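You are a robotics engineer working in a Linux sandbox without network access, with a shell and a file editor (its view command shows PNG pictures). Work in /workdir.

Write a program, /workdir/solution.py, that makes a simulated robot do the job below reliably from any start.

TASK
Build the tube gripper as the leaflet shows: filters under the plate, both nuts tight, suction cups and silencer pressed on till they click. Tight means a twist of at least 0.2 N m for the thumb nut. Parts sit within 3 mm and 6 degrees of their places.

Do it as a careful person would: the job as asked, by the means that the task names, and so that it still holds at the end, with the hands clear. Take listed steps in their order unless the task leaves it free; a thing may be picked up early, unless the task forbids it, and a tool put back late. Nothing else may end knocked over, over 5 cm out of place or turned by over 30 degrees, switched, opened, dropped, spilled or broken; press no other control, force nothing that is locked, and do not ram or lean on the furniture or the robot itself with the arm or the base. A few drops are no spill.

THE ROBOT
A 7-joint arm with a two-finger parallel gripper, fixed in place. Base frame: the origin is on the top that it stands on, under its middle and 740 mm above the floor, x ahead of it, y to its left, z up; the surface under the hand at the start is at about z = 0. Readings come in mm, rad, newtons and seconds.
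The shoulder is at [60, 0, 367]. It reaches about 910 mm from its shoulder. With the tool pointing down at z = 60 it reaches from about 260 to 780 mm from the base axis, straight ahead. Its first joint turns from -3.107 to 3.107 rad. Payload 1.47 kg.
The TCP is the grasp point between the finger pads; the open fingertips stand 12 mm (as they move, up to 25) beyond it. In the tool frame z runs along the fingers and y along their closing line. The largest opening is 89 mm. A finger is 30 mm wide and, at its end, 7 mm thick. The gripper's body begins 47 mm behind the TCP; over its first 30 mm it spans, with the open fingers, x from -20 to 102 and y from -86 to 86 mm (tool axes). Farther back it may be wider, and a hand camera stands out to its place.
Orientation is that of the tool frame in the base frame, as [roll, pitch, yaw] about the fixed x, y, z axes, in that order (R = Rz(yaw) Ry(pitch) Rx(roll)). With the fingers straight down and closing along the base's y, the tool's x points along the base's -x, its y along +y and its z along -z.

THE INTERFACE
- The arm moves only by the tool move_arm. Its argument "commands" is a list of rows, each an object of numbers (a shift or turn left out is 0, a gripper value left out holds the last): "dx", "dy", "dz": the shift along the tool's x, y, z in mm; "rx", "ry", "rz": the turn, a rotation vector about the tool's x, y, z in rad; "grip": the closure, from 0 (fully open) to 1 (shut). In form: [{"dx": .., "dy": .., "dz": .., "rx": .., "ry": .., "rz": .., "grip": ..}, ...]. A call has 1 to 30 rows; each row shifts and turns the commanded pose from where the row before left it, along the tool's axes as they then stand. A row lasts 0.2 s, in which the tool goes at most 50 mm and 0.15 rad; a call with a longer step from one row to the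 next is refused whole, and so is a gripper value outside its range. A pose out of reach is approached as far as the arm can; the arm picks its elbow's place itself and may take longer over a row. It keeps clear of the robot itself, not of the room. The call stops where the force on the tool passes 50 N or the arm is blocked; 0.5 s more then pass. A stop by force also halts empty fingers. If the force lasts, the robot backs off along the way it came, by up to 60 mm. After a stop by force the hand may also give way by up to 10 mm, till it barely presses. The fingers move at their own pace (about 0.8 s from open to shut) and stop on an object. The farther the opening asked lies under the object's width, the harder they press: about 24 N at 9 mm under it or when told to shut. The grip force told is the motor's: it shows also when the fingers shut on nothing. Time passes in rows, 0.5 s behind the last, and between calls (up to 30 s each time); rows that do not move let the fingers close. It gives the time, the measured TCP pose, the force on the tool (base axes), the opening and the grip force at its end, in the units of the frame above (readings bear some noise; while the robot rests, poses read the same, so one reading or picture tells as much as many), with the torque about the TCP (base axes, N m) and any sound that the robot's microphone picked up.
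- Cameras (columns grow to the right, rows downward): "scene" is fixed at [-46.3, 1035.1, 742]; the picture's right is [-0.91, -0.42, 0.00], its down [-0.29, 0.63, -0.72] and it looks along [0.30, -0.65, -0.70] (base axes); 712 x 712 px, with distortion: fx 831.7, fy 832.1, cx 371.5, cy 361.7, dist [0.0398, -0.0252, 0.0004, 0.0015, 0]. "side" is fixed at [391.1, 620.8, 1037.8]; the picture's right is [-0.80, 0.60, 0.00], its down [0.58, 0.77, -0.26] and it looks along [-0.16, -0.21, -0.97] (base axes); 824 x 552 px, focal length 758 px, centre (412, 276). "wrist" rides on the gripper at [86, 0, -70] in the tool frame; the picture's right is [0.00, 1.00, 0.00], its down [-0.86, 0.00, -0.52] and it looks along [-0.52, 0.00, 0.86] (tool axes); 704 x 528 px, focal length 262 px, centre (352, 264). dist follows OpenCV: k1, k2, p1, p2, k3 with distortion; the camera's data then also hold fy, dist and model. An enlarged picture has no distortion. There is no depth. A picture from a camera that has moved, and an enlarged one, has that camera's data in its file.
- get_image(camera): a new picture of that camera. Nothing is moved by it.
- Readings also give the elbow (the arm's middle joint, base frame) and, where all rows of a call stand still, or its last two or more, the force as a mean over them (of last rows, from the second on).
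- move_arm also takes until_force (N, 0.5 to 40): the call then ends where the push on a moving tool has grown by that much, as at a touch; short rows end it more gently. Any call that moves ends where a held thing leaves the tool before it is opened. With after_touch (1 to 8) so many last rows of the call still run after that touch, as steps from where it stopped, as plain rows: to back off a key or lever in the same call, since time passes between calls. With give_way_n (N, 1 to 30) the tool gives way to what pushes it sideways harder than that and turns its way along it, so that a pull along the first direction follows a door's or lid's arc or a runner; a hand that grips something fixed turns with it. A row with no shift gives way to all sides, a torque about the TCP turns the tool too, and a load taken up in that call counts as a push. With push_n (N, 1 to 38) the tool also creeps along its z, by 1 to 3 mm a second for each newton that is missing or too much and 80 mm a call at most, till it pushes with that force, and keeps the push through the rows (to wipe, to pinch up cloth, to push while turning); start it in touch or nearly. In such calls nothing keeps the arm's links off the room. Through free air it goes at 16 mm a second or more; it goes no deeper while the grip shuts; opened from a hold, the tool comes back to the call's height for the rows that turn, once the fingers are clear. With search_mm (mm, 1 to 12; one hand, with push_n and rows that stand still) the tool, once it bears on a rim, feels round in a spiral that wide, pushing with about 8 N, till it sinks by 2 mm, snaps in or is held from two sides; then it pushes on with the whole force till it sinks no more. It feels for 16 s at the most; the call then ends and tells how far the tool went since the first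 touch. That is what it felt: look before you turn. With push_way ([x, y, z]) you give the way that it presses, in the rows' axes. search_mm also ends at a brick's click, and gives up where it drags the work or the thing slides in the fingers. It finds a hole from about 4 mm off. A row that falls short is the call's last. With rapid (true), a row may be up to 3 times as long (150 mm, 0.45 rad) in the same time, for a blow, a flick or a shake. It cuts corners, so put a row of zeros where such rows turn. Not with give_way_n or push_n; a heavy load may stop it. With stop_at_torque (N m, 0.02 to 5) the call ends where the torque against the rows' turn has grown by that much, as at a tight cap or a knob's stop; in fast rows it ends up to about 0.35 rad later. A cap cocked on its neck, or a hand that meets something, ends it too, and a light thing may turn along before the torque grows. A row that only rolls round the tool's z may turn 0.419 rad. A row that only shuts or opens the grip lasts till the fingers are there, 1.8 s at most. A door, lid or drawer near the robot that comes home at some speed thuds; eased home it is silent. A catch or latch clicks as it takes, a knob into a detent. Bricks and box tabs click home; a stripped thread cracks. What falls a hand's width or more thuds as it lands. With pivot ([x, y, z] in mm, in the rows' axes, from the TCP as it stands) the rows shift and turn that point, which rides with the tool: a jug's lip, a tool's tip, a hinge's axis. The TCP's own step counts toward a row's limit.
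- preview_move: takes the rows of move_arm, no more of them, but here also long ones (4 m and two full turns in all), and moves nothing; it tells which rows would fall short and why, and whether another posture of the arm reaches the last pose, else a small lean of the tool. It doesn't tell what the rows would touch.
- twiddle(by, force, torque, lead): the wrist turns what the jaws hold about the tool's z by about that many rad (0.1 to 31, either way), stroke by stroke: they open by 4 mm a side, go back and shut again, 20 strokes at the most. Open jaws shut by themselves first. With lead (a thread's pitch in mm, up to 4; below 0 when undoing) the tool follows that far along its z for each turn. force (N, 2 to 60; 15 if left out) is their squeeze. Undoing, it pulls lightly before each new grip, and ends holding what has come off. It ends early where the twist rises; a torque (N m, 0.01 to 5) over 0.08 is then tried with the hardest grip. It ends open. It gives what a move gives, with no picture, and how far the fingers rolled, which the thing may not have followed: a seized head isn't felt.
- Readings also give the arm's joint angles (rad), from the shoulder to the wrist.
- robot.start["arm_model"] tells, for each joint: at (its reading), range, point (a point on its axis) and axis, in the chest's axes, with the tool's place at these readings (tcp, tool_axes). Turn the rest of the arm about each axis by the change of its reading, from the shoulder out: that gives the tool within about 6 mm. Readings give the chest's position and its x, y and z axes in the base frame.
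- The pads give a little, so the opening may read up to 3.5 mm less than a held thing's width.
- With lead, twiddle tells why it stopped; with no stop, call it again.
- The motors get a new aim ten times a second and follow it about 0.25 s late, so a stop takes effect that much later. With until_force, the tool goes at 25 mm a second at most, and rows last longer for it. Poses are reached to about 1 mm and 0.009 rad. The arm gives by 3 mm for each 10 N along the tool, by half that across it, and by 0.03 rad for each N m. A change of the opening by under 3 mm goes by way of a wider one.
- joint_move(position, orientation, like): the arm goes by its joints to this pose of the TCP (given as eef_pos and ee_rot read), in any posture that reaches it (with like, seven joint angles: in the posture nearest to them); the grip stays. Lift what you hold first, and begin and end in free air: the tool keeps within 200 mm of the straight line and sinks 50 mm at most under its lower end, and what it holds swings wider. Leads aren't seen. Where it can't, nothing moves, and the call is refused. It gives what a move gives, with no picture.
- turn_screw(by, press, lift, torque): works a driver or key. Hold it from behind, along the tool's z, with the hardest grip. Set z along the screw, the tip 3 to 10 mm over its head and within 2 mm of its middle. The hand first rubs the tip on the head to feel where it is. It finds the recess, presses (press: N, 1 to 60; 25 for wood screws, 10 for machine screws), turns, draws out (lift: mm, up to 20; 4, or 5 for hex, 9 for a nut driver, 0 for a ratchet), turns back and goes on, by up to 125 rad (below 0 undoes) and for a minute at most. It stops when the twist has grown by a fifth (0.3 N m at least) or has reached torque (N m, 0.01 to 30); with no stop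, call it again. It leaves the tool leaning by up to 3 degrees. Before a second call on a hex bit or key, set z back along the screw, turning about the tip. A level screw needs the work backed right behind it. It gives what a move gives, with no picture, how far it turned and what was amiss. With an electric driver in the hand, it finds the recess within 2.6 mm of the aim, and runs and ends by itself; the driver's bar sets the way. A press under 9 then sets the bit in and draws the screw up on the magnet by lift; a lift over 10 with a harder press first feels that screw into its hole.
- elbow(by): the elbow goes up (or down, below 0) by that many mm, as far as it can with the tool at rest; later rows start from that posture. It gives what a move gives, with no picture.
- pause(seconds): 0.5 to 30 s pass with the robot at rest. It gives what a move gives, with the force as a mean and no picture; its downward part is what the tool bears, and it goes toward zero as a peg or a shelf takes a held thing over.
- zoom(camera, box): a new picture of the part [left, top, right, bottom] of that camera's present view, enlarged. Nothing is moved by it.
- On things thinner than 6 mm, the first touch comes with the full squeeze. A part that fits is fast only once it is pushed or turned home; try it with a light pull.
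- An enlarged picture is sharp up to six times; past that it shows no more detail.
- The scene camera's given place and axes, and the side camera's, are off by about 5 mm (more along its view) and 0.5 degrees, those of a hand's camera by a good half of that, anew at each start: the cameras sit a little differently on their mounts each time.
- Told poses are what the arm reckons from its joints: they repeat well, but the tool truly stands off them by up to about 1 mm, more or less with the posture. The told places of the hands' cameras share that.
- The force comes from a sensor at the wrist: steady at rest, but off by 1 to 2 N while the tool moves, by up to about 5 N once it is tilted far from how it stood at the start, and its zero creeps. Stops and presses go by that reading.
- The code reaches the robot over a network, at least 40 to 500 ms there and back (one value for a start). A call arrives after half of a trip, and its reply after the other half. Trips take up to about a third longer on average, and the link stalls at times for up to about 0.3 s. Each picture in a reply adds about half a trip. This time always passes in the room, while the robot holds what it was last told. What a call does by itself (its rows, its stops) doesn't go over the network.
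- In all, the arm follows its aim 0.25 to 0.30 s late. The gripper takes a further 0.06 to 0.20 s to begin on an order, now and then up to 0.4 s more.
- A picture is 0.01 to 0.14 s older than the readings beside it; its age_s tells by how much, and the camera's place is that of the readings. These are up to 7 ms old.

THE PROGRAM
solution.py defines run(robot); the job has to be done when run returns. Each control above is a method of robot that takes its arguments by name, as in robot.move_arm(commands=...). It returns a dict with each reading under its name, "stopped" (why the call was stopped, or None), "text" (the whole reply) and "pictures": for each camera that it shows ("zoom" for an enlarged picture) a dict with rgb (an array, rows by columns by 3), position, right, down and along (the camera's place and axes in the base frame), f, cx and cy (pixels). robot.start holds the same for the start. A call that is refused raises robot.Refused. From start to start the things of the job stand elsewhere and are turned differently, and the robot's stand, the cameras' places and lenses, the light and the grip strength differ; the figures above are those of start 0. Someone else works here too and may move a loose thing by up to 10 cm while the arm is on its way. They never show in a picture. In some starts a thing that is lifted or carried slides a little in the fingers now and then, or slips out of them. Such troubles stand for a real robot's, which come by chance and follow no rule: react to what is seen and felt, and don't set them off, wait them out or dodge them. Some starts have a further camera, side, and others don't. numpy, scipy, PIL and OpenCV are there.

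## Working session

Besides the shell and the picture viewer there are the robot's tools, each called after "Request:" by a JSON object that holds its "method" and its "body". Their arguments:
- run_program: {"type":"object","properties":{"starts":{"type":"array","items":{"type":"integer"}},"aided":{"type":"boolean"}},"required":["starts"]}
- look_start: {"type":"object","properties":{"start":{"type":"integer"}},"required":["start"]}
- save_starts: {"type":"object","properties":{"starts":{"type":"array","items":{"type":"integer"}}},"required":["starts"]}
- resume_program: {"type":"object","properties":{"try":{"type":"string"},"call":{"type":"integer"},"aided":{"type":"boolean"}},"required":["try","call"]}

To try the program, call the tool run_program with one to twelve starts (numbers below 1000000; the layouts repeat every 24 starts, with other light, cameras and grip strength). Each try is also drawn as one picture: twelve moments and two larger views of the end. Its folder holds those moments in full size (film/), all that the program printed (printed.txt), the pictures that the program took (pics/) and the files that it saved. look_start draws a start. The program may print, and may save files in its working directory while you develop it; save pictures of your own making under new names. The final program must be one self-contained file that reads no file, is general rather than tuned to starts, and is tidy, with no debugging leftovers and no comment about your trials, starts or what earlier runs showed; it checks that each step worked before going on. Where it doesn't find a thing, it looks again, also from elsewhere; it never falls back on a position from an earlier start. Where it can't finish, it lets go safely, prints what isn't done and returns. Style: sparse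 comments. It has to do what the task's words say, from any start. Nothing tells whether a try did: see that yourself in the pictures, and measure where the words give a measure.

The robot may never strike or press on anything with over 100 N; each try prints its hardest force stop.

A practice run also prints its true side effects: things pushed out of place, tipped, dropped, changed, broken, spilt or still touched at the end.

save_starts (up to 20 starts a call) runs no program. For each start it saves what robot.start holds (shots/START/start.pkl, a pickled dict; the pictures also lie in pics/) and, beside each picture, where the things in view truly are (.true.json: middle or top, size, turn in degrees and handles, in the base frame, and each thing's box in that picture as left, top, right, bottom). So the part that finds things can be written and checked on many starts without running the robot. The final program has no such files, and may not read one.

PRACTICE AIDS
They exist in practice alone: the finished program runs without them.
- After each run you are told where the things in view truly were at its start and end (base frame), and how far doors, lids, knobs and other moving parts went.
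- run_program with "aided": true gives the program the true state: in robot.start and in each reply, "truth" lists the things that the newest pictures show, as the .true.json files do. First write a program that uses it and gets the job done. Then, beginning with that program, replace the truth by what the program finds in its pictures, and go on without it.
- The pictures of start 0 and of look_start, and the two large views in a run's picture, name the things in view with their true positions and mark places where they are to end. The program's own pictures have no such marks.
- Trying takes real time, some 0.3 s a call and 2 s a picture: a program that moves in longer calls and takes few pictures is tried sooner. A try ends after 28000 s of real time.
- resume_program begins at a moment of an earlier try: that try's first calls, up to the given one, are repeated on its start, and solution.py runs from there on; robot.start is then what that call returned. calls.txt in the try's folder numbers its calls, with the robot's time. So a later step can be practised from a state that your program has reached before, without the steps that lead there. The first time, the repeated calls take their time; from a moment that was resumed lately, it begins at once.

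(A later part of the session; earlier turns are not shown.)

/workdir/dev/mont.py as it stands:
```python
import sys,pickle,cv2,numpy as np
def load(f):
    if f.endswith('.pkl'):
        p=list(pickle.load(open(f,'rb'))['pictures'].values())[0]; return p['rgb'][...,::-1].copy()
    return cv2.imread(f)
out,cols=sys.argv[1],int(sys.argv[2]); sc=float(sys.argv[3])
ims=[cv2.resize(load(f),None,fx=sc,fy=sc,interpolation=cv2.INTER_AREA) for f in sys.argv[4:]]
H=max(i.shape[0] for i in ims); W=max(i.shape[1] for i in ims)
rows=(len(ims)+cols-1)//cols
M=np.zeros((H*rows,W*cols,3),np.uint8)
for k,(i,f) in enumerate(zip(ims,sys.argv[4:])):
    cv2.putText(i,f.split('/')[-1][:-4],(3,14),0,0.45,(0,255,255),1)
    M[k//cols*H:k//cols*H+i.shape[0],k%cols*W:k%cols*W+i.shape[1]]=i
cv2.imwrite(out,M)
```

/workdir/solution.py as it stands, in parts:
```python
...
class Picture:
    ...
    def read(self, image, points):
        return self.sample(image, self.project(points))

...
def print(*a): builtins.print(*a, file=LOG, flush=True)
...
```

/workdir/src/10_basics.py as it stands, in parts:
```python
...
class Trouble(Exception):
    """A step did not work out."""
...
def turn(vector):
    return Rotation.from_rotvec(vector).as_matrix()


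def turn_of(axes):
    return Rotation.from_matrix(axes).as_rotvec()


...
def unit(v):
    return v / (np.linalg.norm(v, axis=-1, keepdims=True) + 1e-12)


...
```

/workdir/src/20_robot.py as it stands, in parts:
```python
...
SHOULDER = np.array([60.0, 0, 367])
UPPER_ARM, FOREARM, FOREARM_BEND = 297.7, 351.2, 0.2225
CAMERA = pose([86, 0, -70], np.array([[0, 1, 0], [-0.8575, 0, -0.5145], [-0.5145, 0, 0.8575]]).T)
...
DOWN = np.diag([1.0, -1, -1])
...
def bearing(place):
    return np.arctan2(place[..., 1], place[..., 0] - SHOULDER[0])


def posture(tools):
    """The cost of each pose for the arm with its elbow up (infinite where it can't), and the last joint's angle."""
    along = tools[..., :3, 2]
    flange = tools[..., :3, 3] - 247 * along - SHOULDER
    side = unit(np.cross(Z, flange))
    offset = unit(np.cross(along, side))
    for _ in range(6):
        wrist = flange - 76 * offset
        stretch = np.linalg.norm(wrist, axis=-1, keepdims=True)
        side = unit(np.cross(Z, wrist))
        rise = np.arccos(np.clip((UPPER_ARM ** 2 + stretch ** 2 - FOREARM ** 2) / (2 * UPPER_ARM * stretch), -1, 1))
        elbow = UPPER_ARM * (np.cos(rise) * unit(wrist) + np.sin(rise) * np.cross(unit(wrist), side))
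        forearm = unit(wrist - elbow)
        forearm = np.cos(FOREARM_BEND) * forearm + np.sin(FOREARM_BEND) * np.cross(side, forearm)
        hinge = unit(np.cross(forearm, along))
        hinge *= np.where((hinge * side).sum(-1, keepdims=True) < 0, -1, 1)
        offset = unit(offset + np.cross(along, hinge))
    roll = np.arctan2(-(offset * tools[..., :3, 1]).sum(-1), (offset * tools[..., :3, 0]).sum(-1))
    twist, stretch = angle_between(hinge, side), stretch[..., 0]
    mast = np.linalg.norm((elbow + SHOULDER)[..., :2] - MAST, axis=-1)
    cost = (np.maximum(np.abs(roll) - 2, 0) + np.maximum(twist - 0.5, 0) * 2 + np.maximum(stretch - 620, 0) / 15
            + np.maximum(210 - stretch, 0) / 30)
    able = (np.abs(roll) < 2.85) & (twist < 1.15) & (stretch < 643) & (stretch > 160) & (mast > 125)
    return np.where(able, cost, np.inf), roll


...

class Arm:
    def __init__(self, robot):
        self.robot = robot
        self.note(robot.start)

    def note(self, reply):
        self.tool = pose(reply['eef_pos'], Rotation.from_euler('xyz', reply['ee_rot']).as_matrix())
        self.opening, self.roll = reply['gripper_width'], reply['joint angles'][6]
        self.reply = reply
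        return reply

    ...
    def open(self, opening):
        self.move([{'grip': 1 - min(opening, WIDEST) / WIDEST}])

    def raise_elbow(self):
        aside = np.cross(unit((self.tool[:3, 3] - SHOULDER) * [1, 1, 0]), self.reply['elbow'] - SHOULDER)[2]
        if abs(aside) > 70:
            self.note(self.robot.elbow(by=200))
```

Request:
{"method": "run_program", "body": {"starts": [24,25,26,27,28,29,30,31,32,33,34,35], "aided": true}}

```text
start 24: the program crashed; ended at 53 s after 23 calls; force stops 0; side effects: none; picture: runs/016_start24/film.png
truly, at the start (base frame, mm): bronze filter middle [434.0, 477.0, 11.0], turned 5.0 degrees; bronze filter middle [191.0, 399.0, 11.0], turned 109.0 degrees; bronze filter middle [312.0, 585.0, 11.0], turned 30.0 degrees; cup plate middle [185.0, 590.0, 14.0], turned -67.0 degrees; thumb nut middle [473.0, 164.0, 8.0], turned -17.0 degrees; thumb nut middle [450.0, 98.0, 8.0], turned 109.0 degrees; suction cup middle [406.0, 333.0, 13.0], turned -175.0 degrees; suction cup middle [352.0, 387.0, 21.0], turned -61.0 degrees; suction cup middle [443.0, 251.0, 13.0], turned -7.0 degrees; suction cup middle [342.0, 186.0, 19.0], turned 83.0 degrees; suction cup middle [375.0, 503.0, 13.0], turned 122.0 degrees; suction cup middle [205.0, 245.0, 13.0], turned -19.0 degrees; silencer middle [371.0, 286.0, 21.0], turned 35.0 degrees; leaflet middle [615.0, 374.0, 133.0], turned -87.0 degrees
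truly, at the end (base frame, mm): bronze filter middle [434.0, 477.0, 11.0], turned 5.0 degrees; bronze filter middle [191.0, 399.0, 11.0], turned 109.0 degrees; bronze filter middle [312.0, 585.0, 11.0], turned 30.0 degrees; cup plate middle [185.0, 590.0, 14.0], turned -67.0 degrees; thumb nut middle [473.0, 164.0, 8.0], turned -17.0 degrees; thumb nut middle [450.0, 98.0, 8.0], turned 109.0 degrees; suction cup middle [406.0, 333.0, 13.0], turned -175.0 degrees; suction cup middle [352.0, 387.0, 21.0], turned -61.0 degrees; suction cup middle [443.0, 251.0, 13.0], turned -7.0 degrees; suction cup middle [342.0, 186.0, 19.0], turned 83.0 degrees; suction cup middle [375.0, 503.0, 13.0], turned 122.0 degrees; suction cup middle [205.0, 245.0, 13.0], turned -19.0 degrees; silencer middle [371.0, 286.0, 21.0], turned 35.0 degrees; leaflet middle [615.0, 374.0, 133.0], turned -87.0 degrees; taped parcel middle [625.0, -30.0, 28.0], turned -88.0 degrees
Traceback (most recent call last):
  File "solution.py", line 552, in run
    P = put(S, [x, 20, 56]); job.viewpoint(P, 330, rays, 600); job.shoot(P, 2000, f'wide{x}_{k}')
                             ~~~~~~~~~~~~~^^^^^^^^^^^^^^^^^^^
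  File "solution.py", line 521, in viewpoint
    self.travel(tools[best])
    ~~~~~~~~~~~^^^^^^^^^^^^^
  File "solution.py", line 495, in travel
    arm.follow(way, opening=opening)
    ~~~~~~~~~~^^^^^^^^^^^^^^^^^^^^^^
  File "solution.py", line 306, in follow
    raise Trouble('the arm was stopped: ' + self.reply['stopped'])
<run_path>.Trouble: the arm was stopped: stopped in row 15: the arm was blocked (forearm on something outside); the commanded pose is now the measured one

start 25: the program ran to its end; ended at 183 s after 83 calls; force stops 0; side effects: none; picture: runs/016_start25/film.png
truly, at the start (base frame, mm): bronze filter middle [434.0, 436.0, 11.0], turned 144.0 degrees; bronze filter middle [280.0, 502.0, 11.0], turned 71.0 degrees; bronze filter middle [315.0, 485.0, 11.0], turned 0.0 degrees; cup plate middle [316.0, 673.0, 23.0], turned -62.0 degrees; thumb nut middle [392.0, 390.0, 8.0], turned -13.0 degrees; thumb nut middle [403.0, 11.0, 14.0], turned -9.0 degrees; suction cup middle [468.0, 301.0, 13.0], turned -106.0 degrees; suction cup middle [487.0, 155.0, 13.0], turned 95.0 degrees; suction cup middle [454.0, -6.0, 13.0], turned 55.0 degrees; suction cup middle [193.0, 333.0, 13.0], turned -139.0 degrees; suction cup middle [370.0, 267.0, 13.0], turned -152.0 degrees; suction cup middle [367.0, 128.0, 19.0], turned -56.0 degrees; silencer middle [317.0, 133.0, 27.0], turned 106.0 degrees
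truly, at the end (base frame, mm): bronze filter middle [434.0, 436.0, 11.0], turned 144.0 degrees; bronze filter middle [280.0, 502.0, 11.0], turned 71.0 degrees; bronze filter middle [315.0, 485.0, 11.0], turned 0.0 degrees; cup plate middle [316.0, 673.0, 23.0], turned -62.0 degrees; thumb nut middle [392.0, 390.0, 8.0], turned -13.0 degrees; thumb nut middle [403.0, 11.0, 14.0], turned -9.0 degrees; suction cup middle [468.0, 301.0, 13.0], turned -106.0 degrees; suction cup middle [487.0, 155.0, 13.0], turned 95.0 degrees; suction cup middle [454.0, -6.0, 13.0], turned 55.0 degrees; suction cup middle [193.0, 333.0, 13.0], turned -139.0 degrees; suction cup middle [370.0, 267.0, 13.0], turned -152.0 degrees; suction cup middle [367.0, 128.0, 19.0], turned -56.0 degrees; silencer middle [317.0, 133.0, 27.0], turned 106.0 degrees; leaflet middle [641.0, 359.0, 133.0], turned -90.0 degrees; taped parcel middle [625.0, -80.0, 28.0], turned -88.0 degrees

start 26: the program crashed; ended at 62 s after 25 calls; force stops 0; side effects: none; picture: runs/016_start26/film.png
truly, at the start (base frame, mm): bronze filter middle [120.0, 476.0, 11.0], turned 31.0 degrees; bronze filter middle [330.0, 557.0, 11.0], turned -10.0 degrees; bronze filter middle [400.0, 517.0, 11.0], turned -149.0 degrees; cup plate middle [354.0, 732.0, 28.0], turned 165.0 degrees; thumb nut middle [480.0, 496.0, 8.0], turned 180.0 degrees; thumb nut middle [306.0, 183.0, 14.0], turned 93.0 degrees; suction cup middle [399.0, 380.0, 13.0], turned 57.0 degrees; suction cup middle [468.0, 0.0, 13.0], turned 133.0 degrees; suction cup middle [458.0, 208.0, 13.0], turned 73.0 degrees; suction cup middle [425.0, 69.0, 13.0], turned -167.0 degrees; suction cup middle [399.0, 281.0, 13.0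], turned -122.0 degrees; suction cup middle [515.0, 169.0, 13.0], turned 42.0 degrees; silencer middle [89.0, 362.0, 21.0], turned -138.0 degrees
truly, at the end (base frame, mm): bronze filter middle [120.0, 476.0, 11.0], turned 31.0 degrees; bronze filter middle [330.0, 557.0, 11.0], turned -10.0 degrees; bronze filter middle [400.0, 517.0, 11.0], turned -149.0 degrees; cup plate middle [354.0, 732.0, 28.0], turned 165.0 degrees; thumb nut middle [480.0, 496.0, 8.0], turned 180.0 degrees; thumb nut middle [306.0, 183.0, 14.0], turned 93.0 degrees; suction cup middle [399.0, 380.0, 13.0], turned 57.0 degrees; suction cup middle [468.0, 0.0, 13.0], turned 133.0 degrees; suction cup middle [458.0, 208.0, 13.0], turned 73.0 degrees; suction cup middle [425.0, 69.0, 13.0], turned -167.0 degrees; suction cup middle [399.0, 281.0, 13.0], turned -122.0 degrees; suction cup middle [515.0, 169.0, 13.0], turned 42.0 degrees; silencer middle [89.0, 362.0, 21.0], turned -138.0 degrees; taped parcel middle [625.0, -30.0, 28.0], turned -88.0 degrees
Traceback (most recent call last):
  File "solution.py", line 552, in run
    P = put(S, [x, 20, 56]); job.viewpoint(P, 330, rays, 600); job.shoot(P, 2000, f'wide{x}_{k}')
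                             ~~~~~~~~~~~~~^^^^^^^^^^^^^^^^^^^
  File "solution.py", line 521, in viewpoint
    self.travel(tools[best])
    ~~~~~~~~~~~^^^^^^^^^^^^^
  File "solution.py", line 495, in travel
    arm.follow(way, opening=opening)
    ~~~~~~~~~~^^^^^^^^^^^^^^^^^^^^^^
  File "solution.py", line 306, in follow
    raise Trouble('the arm was stopped: ' + self.reply['stopped'])
<run_path>.Trouble: the arm was stopped: stopped in row 16: the arm was blocked (forearm on something outside); the commanded pose is now the measured one

start 27: the program ran to its end; ended at 185 s after 90 calls; force stops 0; side effects: none; picture: runs/016_start27/film.png
truly, at the start (base frame, mm): bronze filter middle [541.0, 47.0, 11.0], turned -20.0 degrees; bronze filter middle [711.0, 285.0, 11.0], turned -91.0 degrees; bronze filter middle [532.0, -128.0, 11.0], turned 132.0 degrees; cup plate middle [600.0, 337.0, 14.0], turned 39.0 degrees; thumb nut middle [215.0, -197.0, 14.0], turned -30.0 degrees; thumb nut middle [302.0, 10.0, 8.0], turned 4.0 degrees; suction cup middle [205.0, -6.0, 13.0], turned 34.0 degrees; suction cup middle [182.0, -321.0, 13.0], turned 154.0 degrees; suction cup middle [460.0, -49.0, 21.0], turned -83.0 degrees; suction cup middle [347.0, 73.0, 13.0], turned 158.0 degrees; suction cup middle [315.0, -195.0, 19.0], turned 102.0 degrees; suction cup middle [528.0, -35.0, 13.0], turned 174.0 degrees; silencer middle [449.0, -197.0, 21.0], turned 133.0 degrees; leaflet middle [657.0, -218.0, 133.0], turned -134.0 degrees
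truly, at the end (base frame, mm): bronze filter middle [541.0, 47.0, 11.0], turned -20.0 degrees; bronze filter middle [711.0, 285.0, 11.0], turned -91.0 degrees; bronze filter middle [532.0, -128.0, 11.0], turned 132.0 degrees; cup plate middle [600.0, 337.0, 14.0], turned 39.0 degrees; thumb nut middle [215.0, -197.0, 14.0], turned -30.0 degrees; thumb nut middle [302.0, 10.0, 8.0], turned 4.0 degrees; suction cup middle [205.0, -6.0, 13.0], turned 34.0 degrees; suction cup middle [182.0, -321.0, 13.0], turned 154.0 degrees; suction cup middle [460.0, -49.0, 21.0], turned -83.0 degrees; suction cup middle [347.0, 73.0, 13.0], turned 158.0 degrees; suction cup middle [315.0, -195.0, 19.0], turned 102.0 degrees; suction cup middle [528.0, -35.0, 13.0], turned 174.0 degrees; silencer middle [449.0, -197.0, 21.0], turned 133.0 degrees; leaflet middle [657.0, -218.0, 133.0], turned -134.0 degrees; taped parcel middle [350.0, -534.0, 28.0], turned -133.0 degrees

start 28: the program ran to its end; ended at 171 s after 86 calls; force stops 0; side effects: none; picture: runs/016_start28/film.png
truly, at the start (base frame, mm): bronze filter middle [325.0, 378.0, 11.0], turned -109.0 degrees; bronze filter middle [323.0, 164.0, 11.0], turned 148.0 degrees; bronze filter middle [373.0, 359.0, 11.0], turned 28.0 degrees; cup plate middle [84.0, 376.0, 31.0], turned 168.0 degrees; thumb nut middle [522.0, 300.0, 8.0], turned -100.0 degrees; thumb nut middle [625.0, 373.0, 8.0], turned 57.0 degrees; suction cup middle [413.0, 300.0, 21.0], turned -15.0 degrees; suction cup middle [372.0, 154.0, 13.0], turned -9.0 degrees; suction cup middle [543.0, 120.0, 13.0], turned 161.0 degrees; suction cup middle [588.0, 170.0, 13.0], turned -25.0 degrees; suction cup middle [710.0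, 439.0, 13.0], turned 108.0 degrees; suction cup middle [475.0, 171.0, 13.0], turned -28.0 degrees; silencer middle [427.0, 353.0, 21.0], turned 149.0 degrees; leaflet middle [382.0, 569.0, 133.0], turned -5.0 degrees
truly, at the end (base frame, mm): bronze filter middle [325.0, 378.0, 11.0], turned -109.0 degrees; bronze filter middle [323.0, 164.0, 11.0], turned 148.0 degrees; bronze filter middle [373.0, 359.0, 11.0], turned 28.0 degrees; cup plate middle [84.0, 376.0, 31.0], turned 168.0 degrees; thumb nut middle [522.0, 300.0, 8.0], turned -100.0 degrees; thumb nut middle [625.0, 373.0, 8.0], turned 57.0 degrees; suction cup middle [413.0, 300.0, 21.0], turned -15.0 degrees; suction cup middle [372.0, 154.0, 13.0], turned -9.0 degrees; suction cup middle [543.0, 120.0, 13.0], turned 161.0 degrees; suction cup middle [588.0, 170.0, 13.0], turned -25.0 degrees; suction cup middle [710.0, 439.0, 13.0], turned 108.0 degrees; suction cup middle [475.0, 171.0, 13.0], turned -28.0 degrees; silencer middle [427.0, 353.0, 21.0], turned 149.0 degrees; leaflet middle [382.0, 569.0, 133.0], turned -5.0 degrees; taped parcel middle [830.0, 575.0, 28.0], turned 2.0 degrees

start 29: the program ran to its end; ended at 185 s after 82 calls; force stops 0; side effects: none; picture: runs/016_start29/film.png
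truly, at the start (base frame, mm): bronze filter middle [699.0, -226.0, 11.0], turned 5.0 degrees; bronze filter middle [497.0, -460.0, 11.0], turned 156.0 degrees; bronze filter middle [405.0, -458.0, 11.0], turned 24.0 degrees; cup plate middle [628.0, -317.0, 18.0], turned -168.0 degrees; thumb nut middle [400.0, -224.0, 8.0], turned 115.0 degrees; thumb nut middle [-48.0, -447.0, 8.0], turned -27.0 degrees; suction cup middle [288.0, -418.0, 13.0], turned -81.0 degrees; suction cup middle [-20.0, -290.0, 19.0], turned -158.0 degrees; suction cup middle [185.0, -401.0, 13.0], turned -81.0 degrees; suction cup middle [193.0, -91.0, 13.0], turned -156.0 degrees; suction cup middle [364.0, -147.0, 13.0], turned 159.0 degrees; suction cup middle [45.0, -347.0, 19.0], turned -113.0 degrees; silencer middle [350.0, -409.0, 21.0], turned -64.0 degrees; leaflet middle [320.0, -613.0, 133.0], turned -173.0 degrees
truly, at the end (base frame, mm): bronze filter middle [699.0, -226.0, 11.0], turned 5.0 degrees; bronze filter middle [497.0, -460.0, 11.0], turned 156.0 degrees; bronze filter middle [405.0, -458.0, 11.0], turned 24.0 degrees; cup plate middle [628.0, -317.0, 18.0], turned -168.0 degrees; thumb nut middle [400.0, -224.0, 8.0], turned 115.0 degrees; thumb nut middle [-48.0, -447.0, 8.0], turned -27.0 degrees; suction cup middle [288.0, -418.0, 13.0], turned -81.0 degrees; suction cup middle [-20.0, -290.0, 19.0], turned -158.0 degrees; suction cup middle [185.0, -401.0, 13.0], turned -81.0 degrees; suction cup middle [193.0, -91.0, 13.0], turned -156.0 degrees; suction cup middle [364.0, -147.0, 13.0], turned 159.0 degrees; suction cup middle [45.0, -347.0, 19.0], turned -113.0 degrees; silencer middle [350.0, -409.0, 21.0], turned -64.0 degrees; leaflet middle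 [320.0, -613.0, 133.0], turned -173.0 degrees

start 30: the program ran to its end; ended at 189 s after 87 calls; force stops 0; side effects: none; picture: runs/016_start30/film.png
truly, at the start (base frame, mm): bronze filter middle [312.0, 64.0, 11.0], turned -29.0 degrees; bronze filter middle [86.0, 451.0, 11.0], turned 3.0 degrees; bronze filter middle [334.0, 215.0, 11.0], turned 45.0 degrees; cup plate middle [101.0, 286.0, 18.0], turned -137.0 degrees; thumb nut middle [523.0, 424.0, 8.0], turned 65.0 degrees; thumb nut middle [414.0, 393.0, 8.0], turned -8.0 degrees; suction cup middle [346.0, 392.0, 13.0], turned -130.0 degrees; suction cup middle [747.0, 470.0, 13.0], turned -147.0 degrees; suction cup middle [568.0, 220.0, 13.0], turned 175.0 degrees; suction cup middle [761.0, 264.0, 19.0], turned 31.0 degrees; suction cup middle [587.0, 411.0, 11.0], turned -126.0 degrees; suction cup middle [725.0, 322.0, 19.0], turned -19.0 degrees; silencer middle [451.0, 194.0, 21.0], turned -155.0 degrees; leaflet middle [455.0, 604.0, 133.0], turned 0.0 degrees
truly, at the end (base frame, mm): bronze filter middle [312.0, 64.0, 11.0], turned -29.0 degrees; bronze filter middle [86.0, 451.0, 11.0], turned 3.0 degrees; bronze filter middle [334.0, 215.0, 11.0], turned 45.0 degrees; cup plate middle [101.0, 286.0, 18.0], turned -137.0 degrees; thumb nut middle [523.0, 424.0, 8.0], turned 65.0 degrees; thumb nut middle [414.0, 393.0, 8.0], turned -8.0 degrees; suction cup middle [346.0, 392.0, 13.0], turned -130.0 degrees; suction cup middle [747.0, 470.0, 13.0], turned -147.0 degrees; suction cup middle [568.0, 220.0, 13.0], turned 175.0 degrees; suction cup middle [761.0, 264.0, 19.0], turned 31.0 degrees; suction cup middle [587.0, 411.0, 11.0], turned -126.0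 degrees; suction cup middle [725.0, 322.0, 19.0], turned -19.0 degrees; silencer middle [451.0, 194.0, 21.0], turned -155.0 degrees; leaflet middle [455.0, 604.0, 133.0], turned 0.0 degrees

start 31: the program ran to its end; ended at 185 s after 86 calls; force stops 0; side effects: none; picture: runs/016_start31/film.png
truly, at the start (base frame, mm): bronze filter middle [596.0, -178.0, 11.0], turned 167.0 degrees; bronze filter middle [478.0, -109.0, 11.0], turned -177.0 degrees; bronze filter middle [606.0, -268.0, 11.0], turned -38.0 degrees; cup plate middle [567.0, -357.0, 28.0], turned -6.0 degrees; thumb nut middle [401.0, -100.0, 8.0], turned 173.0 degrees; thumb nut middle [132.0, -345.0, 14.0], turned 138.0 degrees; suction cup middle [528.0, -141.0, 13.0], turned -60.0 degrees; suction cup middle [361.0, -368.0, 13.0], turned 140.0 degrees; suction cup middle [186.0, -422.0, 13.0], turned -108.0 degrees; suction cup middle [49.0, -445.0, 13.0], turned 93.0 degrees; suction cup middle [95.0, -240.0, 19.0], turned 10.0 degrees; suction cup middle [403.0, -152.0, 13.0], turned -168.0 degrees; silencer middle [417.0, -341.0, 21.0], turned 103.0 degrees; leaflet middle [424.0, -571.0, 133.0], turned 177.0 degrees
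truly, at the end (base frame, mm): bronze filter middle [596.0, -178.0, 11.0], turned 167.0 degrees; bronze filter middle [478.0, -109.0, 11.0], turned -177.0 degrees; bronze filter middle [606.0, -268.0, 11.0], turned -38.0 degrees; cup plate middle [567.0, -357.0, 28.0], turned -6.0 degrees; thumb nut middle [401.0, -100.0, 8.0], turned 173.0 degrees; thumb nut middle [132.0, -345.0, 14.0], turned 138.0 degrees; suction cup middle [528.0, -141.0, 13.0], turned -60.0 degrees; suction cup middle [361.0, -368.0, 13.0], turned 140.0 degrees; suction cup middle [186.0, -422.0, 13.0], turned -108.0 degrees; suction cup middle [49.0, -445.0, 13.0], turned 93.0 degrees; suction cup middle [95.0, -240.0, 19.0], turned 10.0 degrees; suction cup middle [403.0, -152.0, 13.0], turned -168.0 degrees; silencer middle [417.0, -341.0, 21.0], turned 103.0 degrees; leaflet middle [424.0, -571.0, 133.0], turned 177.0 degrees

start 32: the program crashed; ended at 59 s after 24 calls; force stops 0; side effects: none; picture: runs/016_start32/film.png
truly, at the start (base frame, mm): bronze filter middle [547.0, 490.0, 11.0], turned 33.0 degrees; bronze filter middle [573.0, 150.0, 11.0], turned -106.0 degrees; bronze filter middle [598.0, 113.0, 11.0], turned 54.0 degrees; cup plate middle [729.0, 396.0, 27.0], turned -113.0 degrees; thumb nut middle [308.0, 10.0, 14.0], turned 70.0 degrees; thumb nut middle [498.0, 32.0, 8.0], turned 27.0 degrees; suction cup middle [326.0, 81.0, 19.0], turned -39.0 degrees; suction cup middle [301.0, -102.0, 19.0], turned 151.0 degrees; suction cup middle [259.0, 232.0, 13.0], turned -121.0 degrees; suction cup middle [340.0, 281.0, 13.0], turned -50.0 degrees; suction cup middle [373.0, 221.0, 13.0], turned 171.0 degrees; suction cup middle [529.0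, 101.0, 13.0], turned -176.0 degrees; silencer middle [230.0, 90.0, 21.0], turned -150.0 degrees
truly, at the end (base frame, mm): bronze filter middle [547.0, 490.0, 11.0], turned 33.0 degrees; bronze filter middle [573.0, 150.0, 11.0], turned -106.0 degrees; bronze filter middle [598.0, 113.0, 11.0], turned 54.0 degrees; cup plate middle [729.0, 396.0, 27.0], turned -113.0 degrees; thumb nut middle [308.0, 10.0, 14.0], turned 70.0 degrees; thumb nut middle [498.0, 32.0, 8.0], turned 27.0 degrees; suction cup middle [326.0, 81.0, 19.0], turned -39.0 degrees; suction cup middle [301.0, -102.0, 19.0], turned 151.0 degrees; suction cup middle [259.0, 232.0, 13.0], turned -121.0 degrees; suction cup middle [340.0, 281.0, 13.0], turned -50.0 degrees; suction cup middle [373.0, 221.0, 13.0], turned 171.0 degrees; suction cup middle [529.0, 101.0, 13.0], turned -176.0 degrees; silencer middle [230.0, 90.0, 21.0], turned -150.0 degrees; leaflet middle [708.0, -42.0, 133.0], turned -135.0 degrees; taped parcel middle [385.0, -357.0, 28.0], turned -133.0 degrees
Traceback (most recent call last):
  File "solution.py", line 552, in run
    P = put(S, [x, 20, 56]); job.viewpoint(P, 330, rays, 600); job.shoot(P, 2000, f'wide{x}_{k}')
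                             ~~~~~~~~~~~~~^^^^^^^^^^^^^^^^^^^
  File "solution.py", line 521, in viewpoint
    self.travel(tools[best])
    ~~~~~~~~~~~^^^^^^^^^^^^^
  File "solution.py", line 495, in travel
    arm.follow(way, opening=opening)
    ~~~~~~~~~~^^^^^^^^^^^^^^^^^^^^^^
  File "solution.py", line 306, in follow
    raise Trouble('the arm was stopped: ' + self.reply['stopped'])
<run_path>.Trouble: the arm was stopped: stopped in row 14: the arm was blocked (forearm on something outside); the commanded pose is now the measured one

start 33: the program ran to its end; ended at 172 s after 87 calls; force stops 0; side effects: none; picture: runs/016_start33/film.png
truly, at the start (base frame, mm): bronze filter middle [450.0, -171.0, 11.0], turned -85.0 degrees; bronze filter middle [321.0, 94.0, 11.0], turned -28.0 degrees; bronze filter middle [351.0, 284.0, 11.0], turned -29.0 degrees; cup plate middle [298.0, 216.0, 26.0], turned -155.0 degrees; thumb nut middle [601.0, 34.0, 8.0], turned 23.0 degrees; thumb nut middle [737.0, -103.0, 8.0], turned 179.0 degrees; suction cup middle [499.0, -338.0, 13.0], turned -42.0 degrees; suction cup middle [516.0, -216.0, 13.0], turned -42.0 degrees; suction cup middle [751.0, -257.0, 19.0], turned 173.0 degrees; suction cup middle [659.0, -83.0, 13.0], turned -128.0 degrees; suction cup middle [471.0, 13.0, 13.0], turned 63.0 degrees; suction cup middle [652.0, -14.0, 13.0], turned 46.0 degrees; silencer middle [544.0, -272.0, 21.0], turned -15.0 degrees
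truly, at the end (base frame, mm): bronze filter middle [450.0, -171.0, 11.0], turned -85.0 degrees; bronze filter middle [321.0, 94.0, 11.0], turned -28.0 degrees; bronze filter middle [351.0, 284.0, 11.0], turned -29.0 degrees; cup plate middle [298.0, 216.0, 26.0], turned -155.0 degrees; thumb nut middle [601.0, 34.0, 8.0], turned 23.0 degrees; thumb nut middle [737.0, -103.0, 8.0], turned 179.0 degrees; suction cup middle [499.0, -338.0, 13.0], turned -42.0 degrees; suction cup middle [516.0, -216.0, 13.0], turned -42.0 degrees; suction cup middle [751.0, -257.0, 19.0], turned 173.0 degrees; suction cup middle [659.0, -83.0, 13.0], turned -128.0 degrees; suction cup middle [471.0, 13.0, 13.0], turned 63.0 degrees; suction cup middle [652.0, -14.0, 13.0], turned 46.0 degrees; silencer middle [544.0, -272.0, 21.0], turned -15.0 degrees; leaflet middle [746.0, 93.0, 133.0], turned -44.0 degrees

start 34: the program ran to its end; ended at 173 s after 84 calls; force stops 0; side effects: none; picture: runs/016_start34/film.png
truly, at the start (base frame, mm): bronze filter middle [367.0, -433.0, 11.0], turned -101.0 degrees; bronze filter middle [144.0, -622.0, 11.0], turned 119.0 degrees; bronze filter middle [538.0, -555.0, 11.0], turned -101.0 degrees; cup plate middle [448.0, -601.0, 14.0], turned -91.0 degrees; thumb nut middle [198.0, -396.0, 11.0], turned 45.0 degrees; thumb nut middle [-255.0, -249.0, 8.0], turned 173.0 degrees; suction cup middle [358.0, -380.0, 13.0], turned 139.0 degrees; suction cup middle [158.0, -212.0, 13.0], turned -57.0 degrees; suction cup middle [-132.0, -333.0, 13.0], turned 173.0 degrees; suction cup middle [279.0, -473.0, 13.0], turned 170.0 degrees; suction cup middle [-74.0, -410.0, 13.0], turned -46.0 degrees; suction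 cup middle [73.0, -508.0, 13.0], turned 100.0 degrees; silencer middle [1.0, -200.0, 21.0], turned 149.0 degrees; leaflet middle [-70.0, -662.0, 133.0], turned 139.0 degrees
truly, at the end (base frame, mm): bronze filter middle [367.0, -433.0, 11.0], turned -101.0 degrees; bronze filter middle [144.0, -622.0, 11.0], turned 119.0 degrees; bronze filter middle [538.0, -555.0, 11.0], turned -101.0 degrees; cup plate middle [448.0, -601.0, 14.0], turned -91.0 degrees; thumb nut middle [198.0, -396.0, 11.0], turned 45.0 degrees; thumb nut middle [-255.0, -249.0, 8.0], turned 173.0 degrees; suction cup middle [358.0, -380.0, 13.0], turned 139.0 degrees; suction cup middle [158.0, -212.0, 13.0], turned -57.0 degrees; suction cup middle [-132.0, -333.0, 13.0], turned 173.0 degrees; suction cup middle [279.0, -473.0, 13.0], turned 170.0 degrees; suction cup middle [-74.0, -410.0, 13.0], turned -46.0 degrees; suction cup middle [73.0, -508.0, 13.0], turned 100.0 degrees; silencer middle [1.0, -200.0, 21.0], turned 149.0 degrees; taped parcel middle [-392.0, -350.0, 28.0], turned 137.0 degrees

start 35: the program ran to its end; ended at 166 s after 86 calls; force stops 0; side effects: none; picture: runs/016_start35/film.png
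truly, at the start (base frame, mm): bronze filter middle [119.0, 246.0, 11.0], turned 100.0 degrees; bronze filter middle [250.0, 234.0, 11.0], turned 49.0 degrees; bronze filter middle [396.0, 220.0, 11.0], turned -98.0 degrees; cup plate middle [27.0, 332.0, 24.0], turned 51.0 degrees; thumb nut middle [354.0, 169.0, 11.0], turned 67.0 degrees; thumb nut middle [565.0, 84.0, 8.0], turned -133.0 degrees; suction cup middle [417.0, -244.0, 13.0], turned -77.0 degrees; suction cup middle [403.0, -47.0, 19.0], turned 107.0 degrees; suction cup middle [433.0, 183.0, 13.0], turned -170.0 degrees; suction cup middle [589.0, -131.0, 19.0], turned -130.0 degrees; suction cup middle [682.0, -129.0, 13.0], turned 71.0 degrees; suction cup middle [621.0, -8.0, 13.0], turned 91.0 degrees; silencer middle [409.0, 147.0, 21.0], turned 57.0 degrees; leaflet middle [543.0, 329.0, 133.0], turned -47.0 degrees
truly, at the end (base frame, mm): bronze filter middle [119.0, 246.0, 11.0], turned 100.0 degrees; bronze filter middle [250.0, 234.0, 11.0], turned 49.0 degrees; bronze filter middle [396.0, 220.0, 11.0], turned -98.0 degrees; cup plate middle [27.0, 332.0, 24.0], turned 51.0 degrees; thumb nut middle [354.0, 169.0, 11.0], turned 67.0 degrees; thumb nut middle [565.0, 84.0, 8.0], turned -133.0 degrees; suction cup middle [417.0, -244.0, 13.0], turned -77.0 degrees; suction cup middle [403.0, -47.0, 19.0], turned 107.0 degrees; suction cup middle [433.0, 183.0, 13.0], turned -170.0 degrees; suction cup middle [589.0, -131.0, 19.0], turned -130.0 degrees; suction cup middle [682.0, -129.0, 13.0], turned 71.0 degrees; suction cup middle [621.0, -8.0, 13.0], turned 91.0 degrees; silencer middle [409.0, 147.0, 21.0], turned 57.0 degrees; leaflet middle [543.0, 329.0, 133.0], turned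 -47.0 degrees
```

```bash
cd /workdir; for d in runs/016*; do echo $d $(grep -c ELBOW $d/log.txt) $(grep -c 'no way' $d/log.txt) $(tail -1 $d/log.txt); done; grep -h ELBOW runs/016*/log.txt | cut -c1-150 | head -20
```

```text
runs/016_start24 0 0 sim 52.7 real 58.050493240356445 at 1798030562.1188695
runs/016_start25 3 0 sim 182.0 real 177.98777675628662 at 1798030563.658949
runs/016_start26 2 0 sim 61.9 real 61.60336971282959 at 1798030540.4280596
runs/016_start27 8 0 sim 184.5 real 174.30064868927002 at 1798030584.87977
runs/016_start28 6 0 sim 170.9 real 167.36253356933594 at 1798030589.2196808
runs/016_start29 2 0 sim 184.3 real 177.1815948486328 at 1798030558.2732008
runs/016_start30 7 0 sim 188.7 real 189.73971033096313 at 1798030539.2441237
runs/016_start31 6 0 sim 184.8 real 171.5300807952881 at 1798030587.2696445
runs/016_start32 1 0 sim 59.2 real 59.46262764930725 at 1798030536.4228854
runs/016_start33 6 0 sim 171.9 real 173.13771390914917 at 1798030560.9997573
runs/016_start34 4 0 sim 173.0 real 179.30381035804749 at 1798030538.6879373
runs/016_start35 6 0 sim 166.2 real 167.6112997531891 at 1798030585.7994761
ELBOW [  57.1 -155.   621. ] [34.9, -144.1, 626.9] 1.3 None [0.2 0.  0.2] time_s: 23.2|eef_pos: [236.6, 284.4, 288.4]|ee_rot: [2.892, 0.168, 3.131]|fo
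ELBOW [ -93.1 -184.   544. ] [-128.9, -55.9, 589.9] 1.6 None [0.1 0.4 0.1] time_s: 63.0|eef_pos: [292.0, 3.5, 300.0]|ee_rot: [-3.142, -0.002, -1.241]|
ELBOW [ -17.  -223.9  547. ] [-91.0, -120.0, 593.1] 1.6 None [ 0.2  0.  -0.4] time_s: 71.2|eef_pos: [272.0, 90.0, 273.7]|ee_rot: [-3.142, -0.005, 1.79
ELBOW [ 72.  152.1 623. ] [91.9, 138.0, 629.0] 1.3 None [-0.7 -0.2  0.9] time_s: 30.3|eef_pos: [320.1, 417.4, 177.5]|ee_rot: [3.138, -0.002, 0.595]|fo
ELBOW [ 19.2 105.  642.9] [55.2, 63.0, 657.8] 1.6 None [0.3 0.1 0.2] time_s: 36.5|eef_pos: [248.8, 354.2, 176.6]|ee_rot: [-2.597, 0.089, -0.679]|force
ELBOW [ 96.9 128.  632.9] [65.9, 62.0, 658.1] 1.3 None [-0.2 -0.2 -0.1] time_s: 7.2|eef_pos: [451.6, -103.5, 337.0]|ee_rot: [-3.141, 0.0, -1.461]|forc
ELBOW [ 17.9  89.  648.1] [16.0, 67.0, 653.8] 1.1 None [0.2 0.  0.2] time_s: 10.4|eef_pos: [421.3, 6.0, 301.8]|ee_rot: [3.141, 0.005, -0.825]|force: [
ELBOW [ 21.9 120.9 636. ] [-4.0, 57.9, 652.1] 1.3 None [-0.2  0.1  0. ] time_s: 26.3|eef_pos: [345.5, -97.4, 235.7]|ee_rot: [3.138, -0.007, -2.122]|fo
ELBOW [305.1  54.9 525.9] [289.9, 74.8, 540.1] 1.3 None [-0.1  0.4  0.3] time_s: 53.9|eef_pos: [635.6, 325.6, 272.6]|ee_rot: [3.142, 0.0, 1.702]|force
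ELBOW [-63.9  87.9 623. ] [11.1, 113.9, 638.2] 1.3 None [0.1 0.  1. ] time_s: 67.0|eef_pos: [127.4, -276.7, 274.9]|ee_rot: [3.14, -0.002, -2.362]|forc
ELBOW [-187.9 -101.   496. ] [-24.0, -199.9, 571.0] 1.6 None [ 0.6 -0.1  0.5] time_s: 77.2|eef_pos: [171.4, 88.3, 326.6]|ee_rot: [2.677, 0.292, 1.026]
ELBOW [225.1  92.  597.1] [226.0, 38.0, 611.1] 1.3 None [-0.2  0.  -0.4] time_s: 86.3|eef_pos: [537.2, -11.8, 105.6]|ee_rot: [-3.134, -0.002, -1.633]|
ELBOW [241.1  42.9 600. ] [236.9, 21.9, 604.9] 1.1 None [0.2 0.  0.1] time_s: 177.4|eef_pos: [539.9, -93.5, 109.3]|ee_rot: [-3.136, 0.002, -1.373]|for
ELBOW [  -9.  -134.9  623. ] [-32.1, -106.2, 629.0] 1.2 None [ 0.1 -0.1 -0.1] time_s: 22.1|eef_pos: [332.8, 192.5, 288.4]|ee_rot: [2.894, 0.169, 2.726
ELBOW [ -25.1 -182.1  586.9] [11.1, -187.1, 594.0] 1.1 None [0.4 0.3 0.3] time_s: 43.6|eef_pos: [65.4, 233.7, 300.8]|ee_rot: [-3.142, 0.002, 2.374]|fo
ELBOW [-92.9 -97.  603.1] [-33.0, -129.1, 619.1] 1.3 None [-0.1 -0.2 -0.1] time_s: 49.5|eef_pos: [150.2, 240.6, 272.1]|ee_rot: [-3.14, 0.002, 0.208]|f
ELBOW [162.1 112.  623. ] [180.8, 32.2, 637.0] 1.8 None [0.1 0.1 0.2] time_s: 69.8|eef_pos: [612.4, 121.1, 218.1]|ee_rot: [-2.679, 0.297, -1.765]|forc
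ELBOW [214.9 198.1 525.9] [244.0, 156.0, 542.2] 1.3 None [0.2 0.1 1.1] time_s: 109.2|eef_pos: [571.3, 332.3, 104.3]|ee_rot: [3.137, -0.003, 0.571]|for
ELBOW [251.1 140.  547. ] [259.9, 104.0, 561.0] 1.2 None [0.  0.4 0. ] time_s: 145.4|eef_pos: [620.5, 120.4, 108.0]|ee_rot: [-3.138, 0.0, -0.988]|forc
ELBOW [  84.1 -186.1  598.1] [63.0, -180.0, 603.9] 1.2 None [-0.1 -0.2  0.2] time_s: 130.7|eef_pos: [-106.4, -449.5, 103.9]|ee_rot: [-3.14, -0.001, -3
```

```bash
cd /workdir; for s in 24 26 32; do tail -4 runs/016_start$s/log.txt | cut -c1-200; ls runs/016_start$s/film | tail -3; done; python3 dev/mont.py tmp/m.png 3 0.8 $(for s in 24 26 32; do ls runs/016_start$s/film/* | grep -v wrist | tail -1; done)
```

```text
view [279. 726.  56.] spin -2.6 lean 0.55 off 0.52 far 1.0 cost 4.08
travel h 0 rows 12 t 3.5 off [ 0.  -1.2 -0.3] [ 0.001 -0.    -0.003] j [ 1.72  0.4  -0.44  2.15  1.02  0.14  1.7 ] roll 2.36 aside 58.0
view [281.  66.  56.] spin -1.73 lean 0.0 off 0.3 far 1.0 cost 0.4
sim 52.7 real 58.050493240356445 at 1798030562.1188695
09_53s.png
10_53s.png
11_53s.png
view [291. 734.  56.] spin -2.6 lean 0.55 off 0.52 far 1.0 cost 3.96
travel h 0 rows 12 t 3.8 off [-0.2  0.3 -0.1] [-0.002 -0.001  0.002] j [ 1.54  0.4  -0.27  2.13  0.82  0.11  1.86] roll 2.26 aside 40.0
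view [293.  74.  56.] spin -1.73 lean 0.0 off 0.3 far 1.0 cost 0.42
sim 61.9 real 61.60336971282959 at 1798030540.4280596
09_53s.png
10_62s.png
11_62s.png
ELBOW [146.  135.9 616.8] [157.0, 119.2, 622.0] 1.3 None [ 0.2 -0.1 -0.1] time_s: 54.2|eef_pos: [564.7, 287.5, 205.5]|ee_rot: [-2.84, 0.464, -1.936]|force: [-0.3, 0.0, 0.2]|f
travel h 0 rows 12 t 5.1 off [ 0.6 -0.1 -0. ] [-0.006 -0.    -0.003] j [ 1.03  0.38 -0.43  2.17  1.03  0.14  1.68] roll 2.35 aside 56.0
view [216. -51.  56.] spin 0.0 lean 0.0 off 0.3 far 1.0 cost 0.7
sim 59.2 real 59.46262764930725 at 1798030536.4228854
09_54s.png
10_59s.png
11_59s.png
```

View /workdir/tmp/m.png

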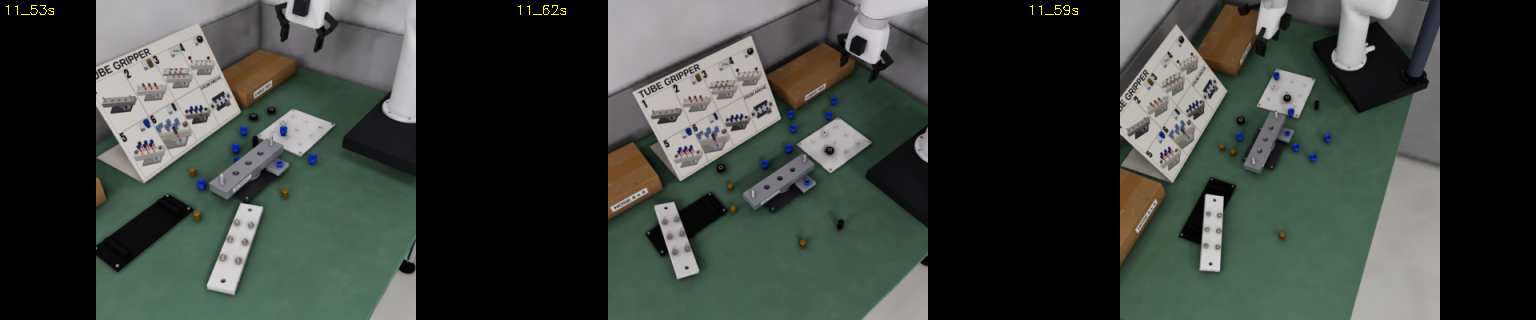

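```bash
cd /workdir && python3 - <<'E'
s=open('src/20_robot.py').read()
a=s.index("def posture(tools):"); b=s.index("class Arm:")
new='''def dot(a, b):
    return (a * b).sum(-1)


def turned(a, b, about):
    return np.arctan2(dot(np.cross(a, b), about), dot(a, b))


def posture(tools):
    """The joint angles that reach each pose with the elbow up, and their cost (infinite out of reach)."""
    along = tools[..., :3, 2]
    flange = tools[..., :3, 3] - 247 * along - SHOULDER
    offset = unit(np.cross(along, np.cross(Z, flange)))
    for _ in range(8):
        wrist = flange - 76 * offset
        stretch = np.linalg.norm(wrist, axis=-1, keepdims=True)
        side = unit(np.cross(Z, wrist))
        rise = np.arccos(np.clip((UPPER_ARM ** 2 + stretch ** 2 - FOREARM ** 2) / (2 * UPPER_ARM * stretch), -1, 1))
        elbow = UPPER_ARM * (np.cos(rise) * unit(wrist) + np.sin(rise) * np.cross(unit(wrist), side))
        forearm = unit(wrist - elbow)
        forearm = np.cos(FOREARM_BEND) * forearm + np.sin(FOREARM_BEND) * np.cross(side, forearm)
        hinge = unit(np.cross(forearm, along))
        hinge *= np.where(dot(hinge, side) < 0, -1, 1)[..., None]
        offset = unit(offset + np.cross(along, hinge))
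    lift = turned(Z, elbow, side) - UPPER_ARM_BEND
    joints = np.stack([np.arctan2(wrist[..., 1], wrist[..., 0]), lift, 0 * lift,
                       (turned(Z, forearm, side) - lift) % (2 * np.pi), turned(side, hinge, forearm),
                       turned(forearm, along, hinge), turned(offset, tools[..., :3, 0], along)], -1)
    fold, twist, bend, roll = np.abs(np.moveaxis(joints, -1, 0)[3:])
    stretch = stretch[..., 0]
    cost = (np.maximum(roll - 2, 0) + 2 * np.maximum(twist - 0.6, 0) + 2 * np.maximum(0.25 - bend, 0)
            + np.maximum(stretch - 620, 0) / 15 + 5 * np.maximum(fold - 2.85, 0))
    able = (roll < 2.85) & (twist < 1.3) & (stretch < 644) & (fold < 3.05) & (wrist[..., :2] ** 2).sum(-1).__gt__(110 ** 2)
    return joints, np.where(able, cost, np.inf)


def arm_places(joints):
    """The tool's pose and points along the middle of the links, for each row of joint angles."""
    axes = [turn(np.outer(angles, axis)) for angles, axis in zip(joints.T, (Z, Y, Z, Y, Z, Y, Z))]
    upper = axes[0] @ axes[1] @ axes[2]
    elbow = SHOULDER + upper @ [52.5, 0, 293]
    wrist = elbow + upper @ axes[3] @ [-77.5, 0, 342.5]
    hand = upper @ axes[3] @ axes[4] @ axes[5]
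    tools = np.tile(np.eye(4), (len(joints), 1, 1))
    tools[:, :3, :3], tools[:, :3, 3] = hand @ axes[6] @ turn(np.pi * Z), wrist + hand @ [-76, 0, 247]
    links = [(SHOULDER + elbow) / 2] + [elbow + k * (wrist - elbow) for k in np.linspace(0, 1, 6)]
    return tools, np.stack(links, 1)


def facing_down(places, spins, leans):
    """Tool poses whose x is spun from the outward direction, and that lean outward."""
    out = turn(np.outer(bearing(places) + 0 * spins, Z))
    tools = np.tile(np.eye(4), (len(spins), 1, 1))
    tools[:, :3, :3], tools[:, :3, 3] = out @ turn(np.outer(-leans, Y)) @ turn(np.outer(spins, Z)) @ DOWN, places
    return tools


'''.replace("(wrist[..., :2] ** 2).sum(-1).__gt__(110 ** 2)","(np.hypot(wrist[..., 0], wrist[..., 1]) > 110)")
s=s[:a]+new+s[b:]
s=s.replace("UPPER_ARM, FOREARM, FOREARM_BEND = 297.7, 351.2, 0.2225","UPPER_ARM, UPPER_ARM_BEND, FOREARM, FOREARM_BEND = 297.7, 0.1773, 351.2, 0.2225")
s=s.replace("self.opening, self.roll = reply['gripper_width'], reply['joint angles'][6]","self.opening, self.joints = reply['gripper_width'], np.array(reply['joint angles'])")
a=s.index("    def raise_elbow")
s=s[:a]+'''    def swing_to(self, tool):
        self.note(self.robot.joint_move(position=tool[:3, 3].tolist(), like=posture(tool)[0].tolist(),
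                                        orientation=Rotation.from_matrix(tool[:3, :3]).as_euler('xyz').tolist()))
        if self.reply['stopped']:
            raise Trouble('the arm was stopped: ' + self.reply['stopped'])


'''
open('src/20_robot.py','w').write(s)
E
cat > dev/jm_tail.py <<'E'
def run(robot):
    np.set_printoptions(precision=2, suppress=True, linewidth=200)
    arm = Arm(robot)
    print('fk', (arm_places(arm.joints[None])[0][0] - arm.tool)[:3].ravel())
    for p, spin, lean in [((400,0,300),2.0,0), ((400,0,300),-2.6,0), ((400,0,300),2.7,0), ((400,20,300),2.6,0), ((300,400,200),0,0), ((300,400,150),0.3,0), ((250,100,250),0,0), ((280,700,200),-2.6,.55), ((280,66,300),-1.7,0), ((400,100,200),0,-.9), ((400,100,200),0.5,.6), ((400,100,200),0.5,0)]:
        T = facing_down(np.array(p, float), np.array([spin]), np.array([lean]))[0]
        j, c = posture(T); t = arm.reply['time_s']; j0 = arm.joints
        try: arm.swing_to(T)
        except Exception as e: print('ERR', e); continue
        print(p, spin, lean, 't', round(arm.reply['time_s'] - t, 1), 'dj', np.abs(j - j0).max().round(2), 'j-like', arm.joints - j, 'off', arm.tool[:3, 3] - T[:3, 3], (turn_of(T[:3, :3].T @ arm.tool[:3, :3]) * 1000).round(), 'fk', np.abs(arm_places(j[None])[0][0] - T).max().round(2))
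    print(arm.reply['text'])
E
cat src/10_basics.py src/20_robot.py dev/jm_tail.py > solution.py
```

```text
(no output)
```

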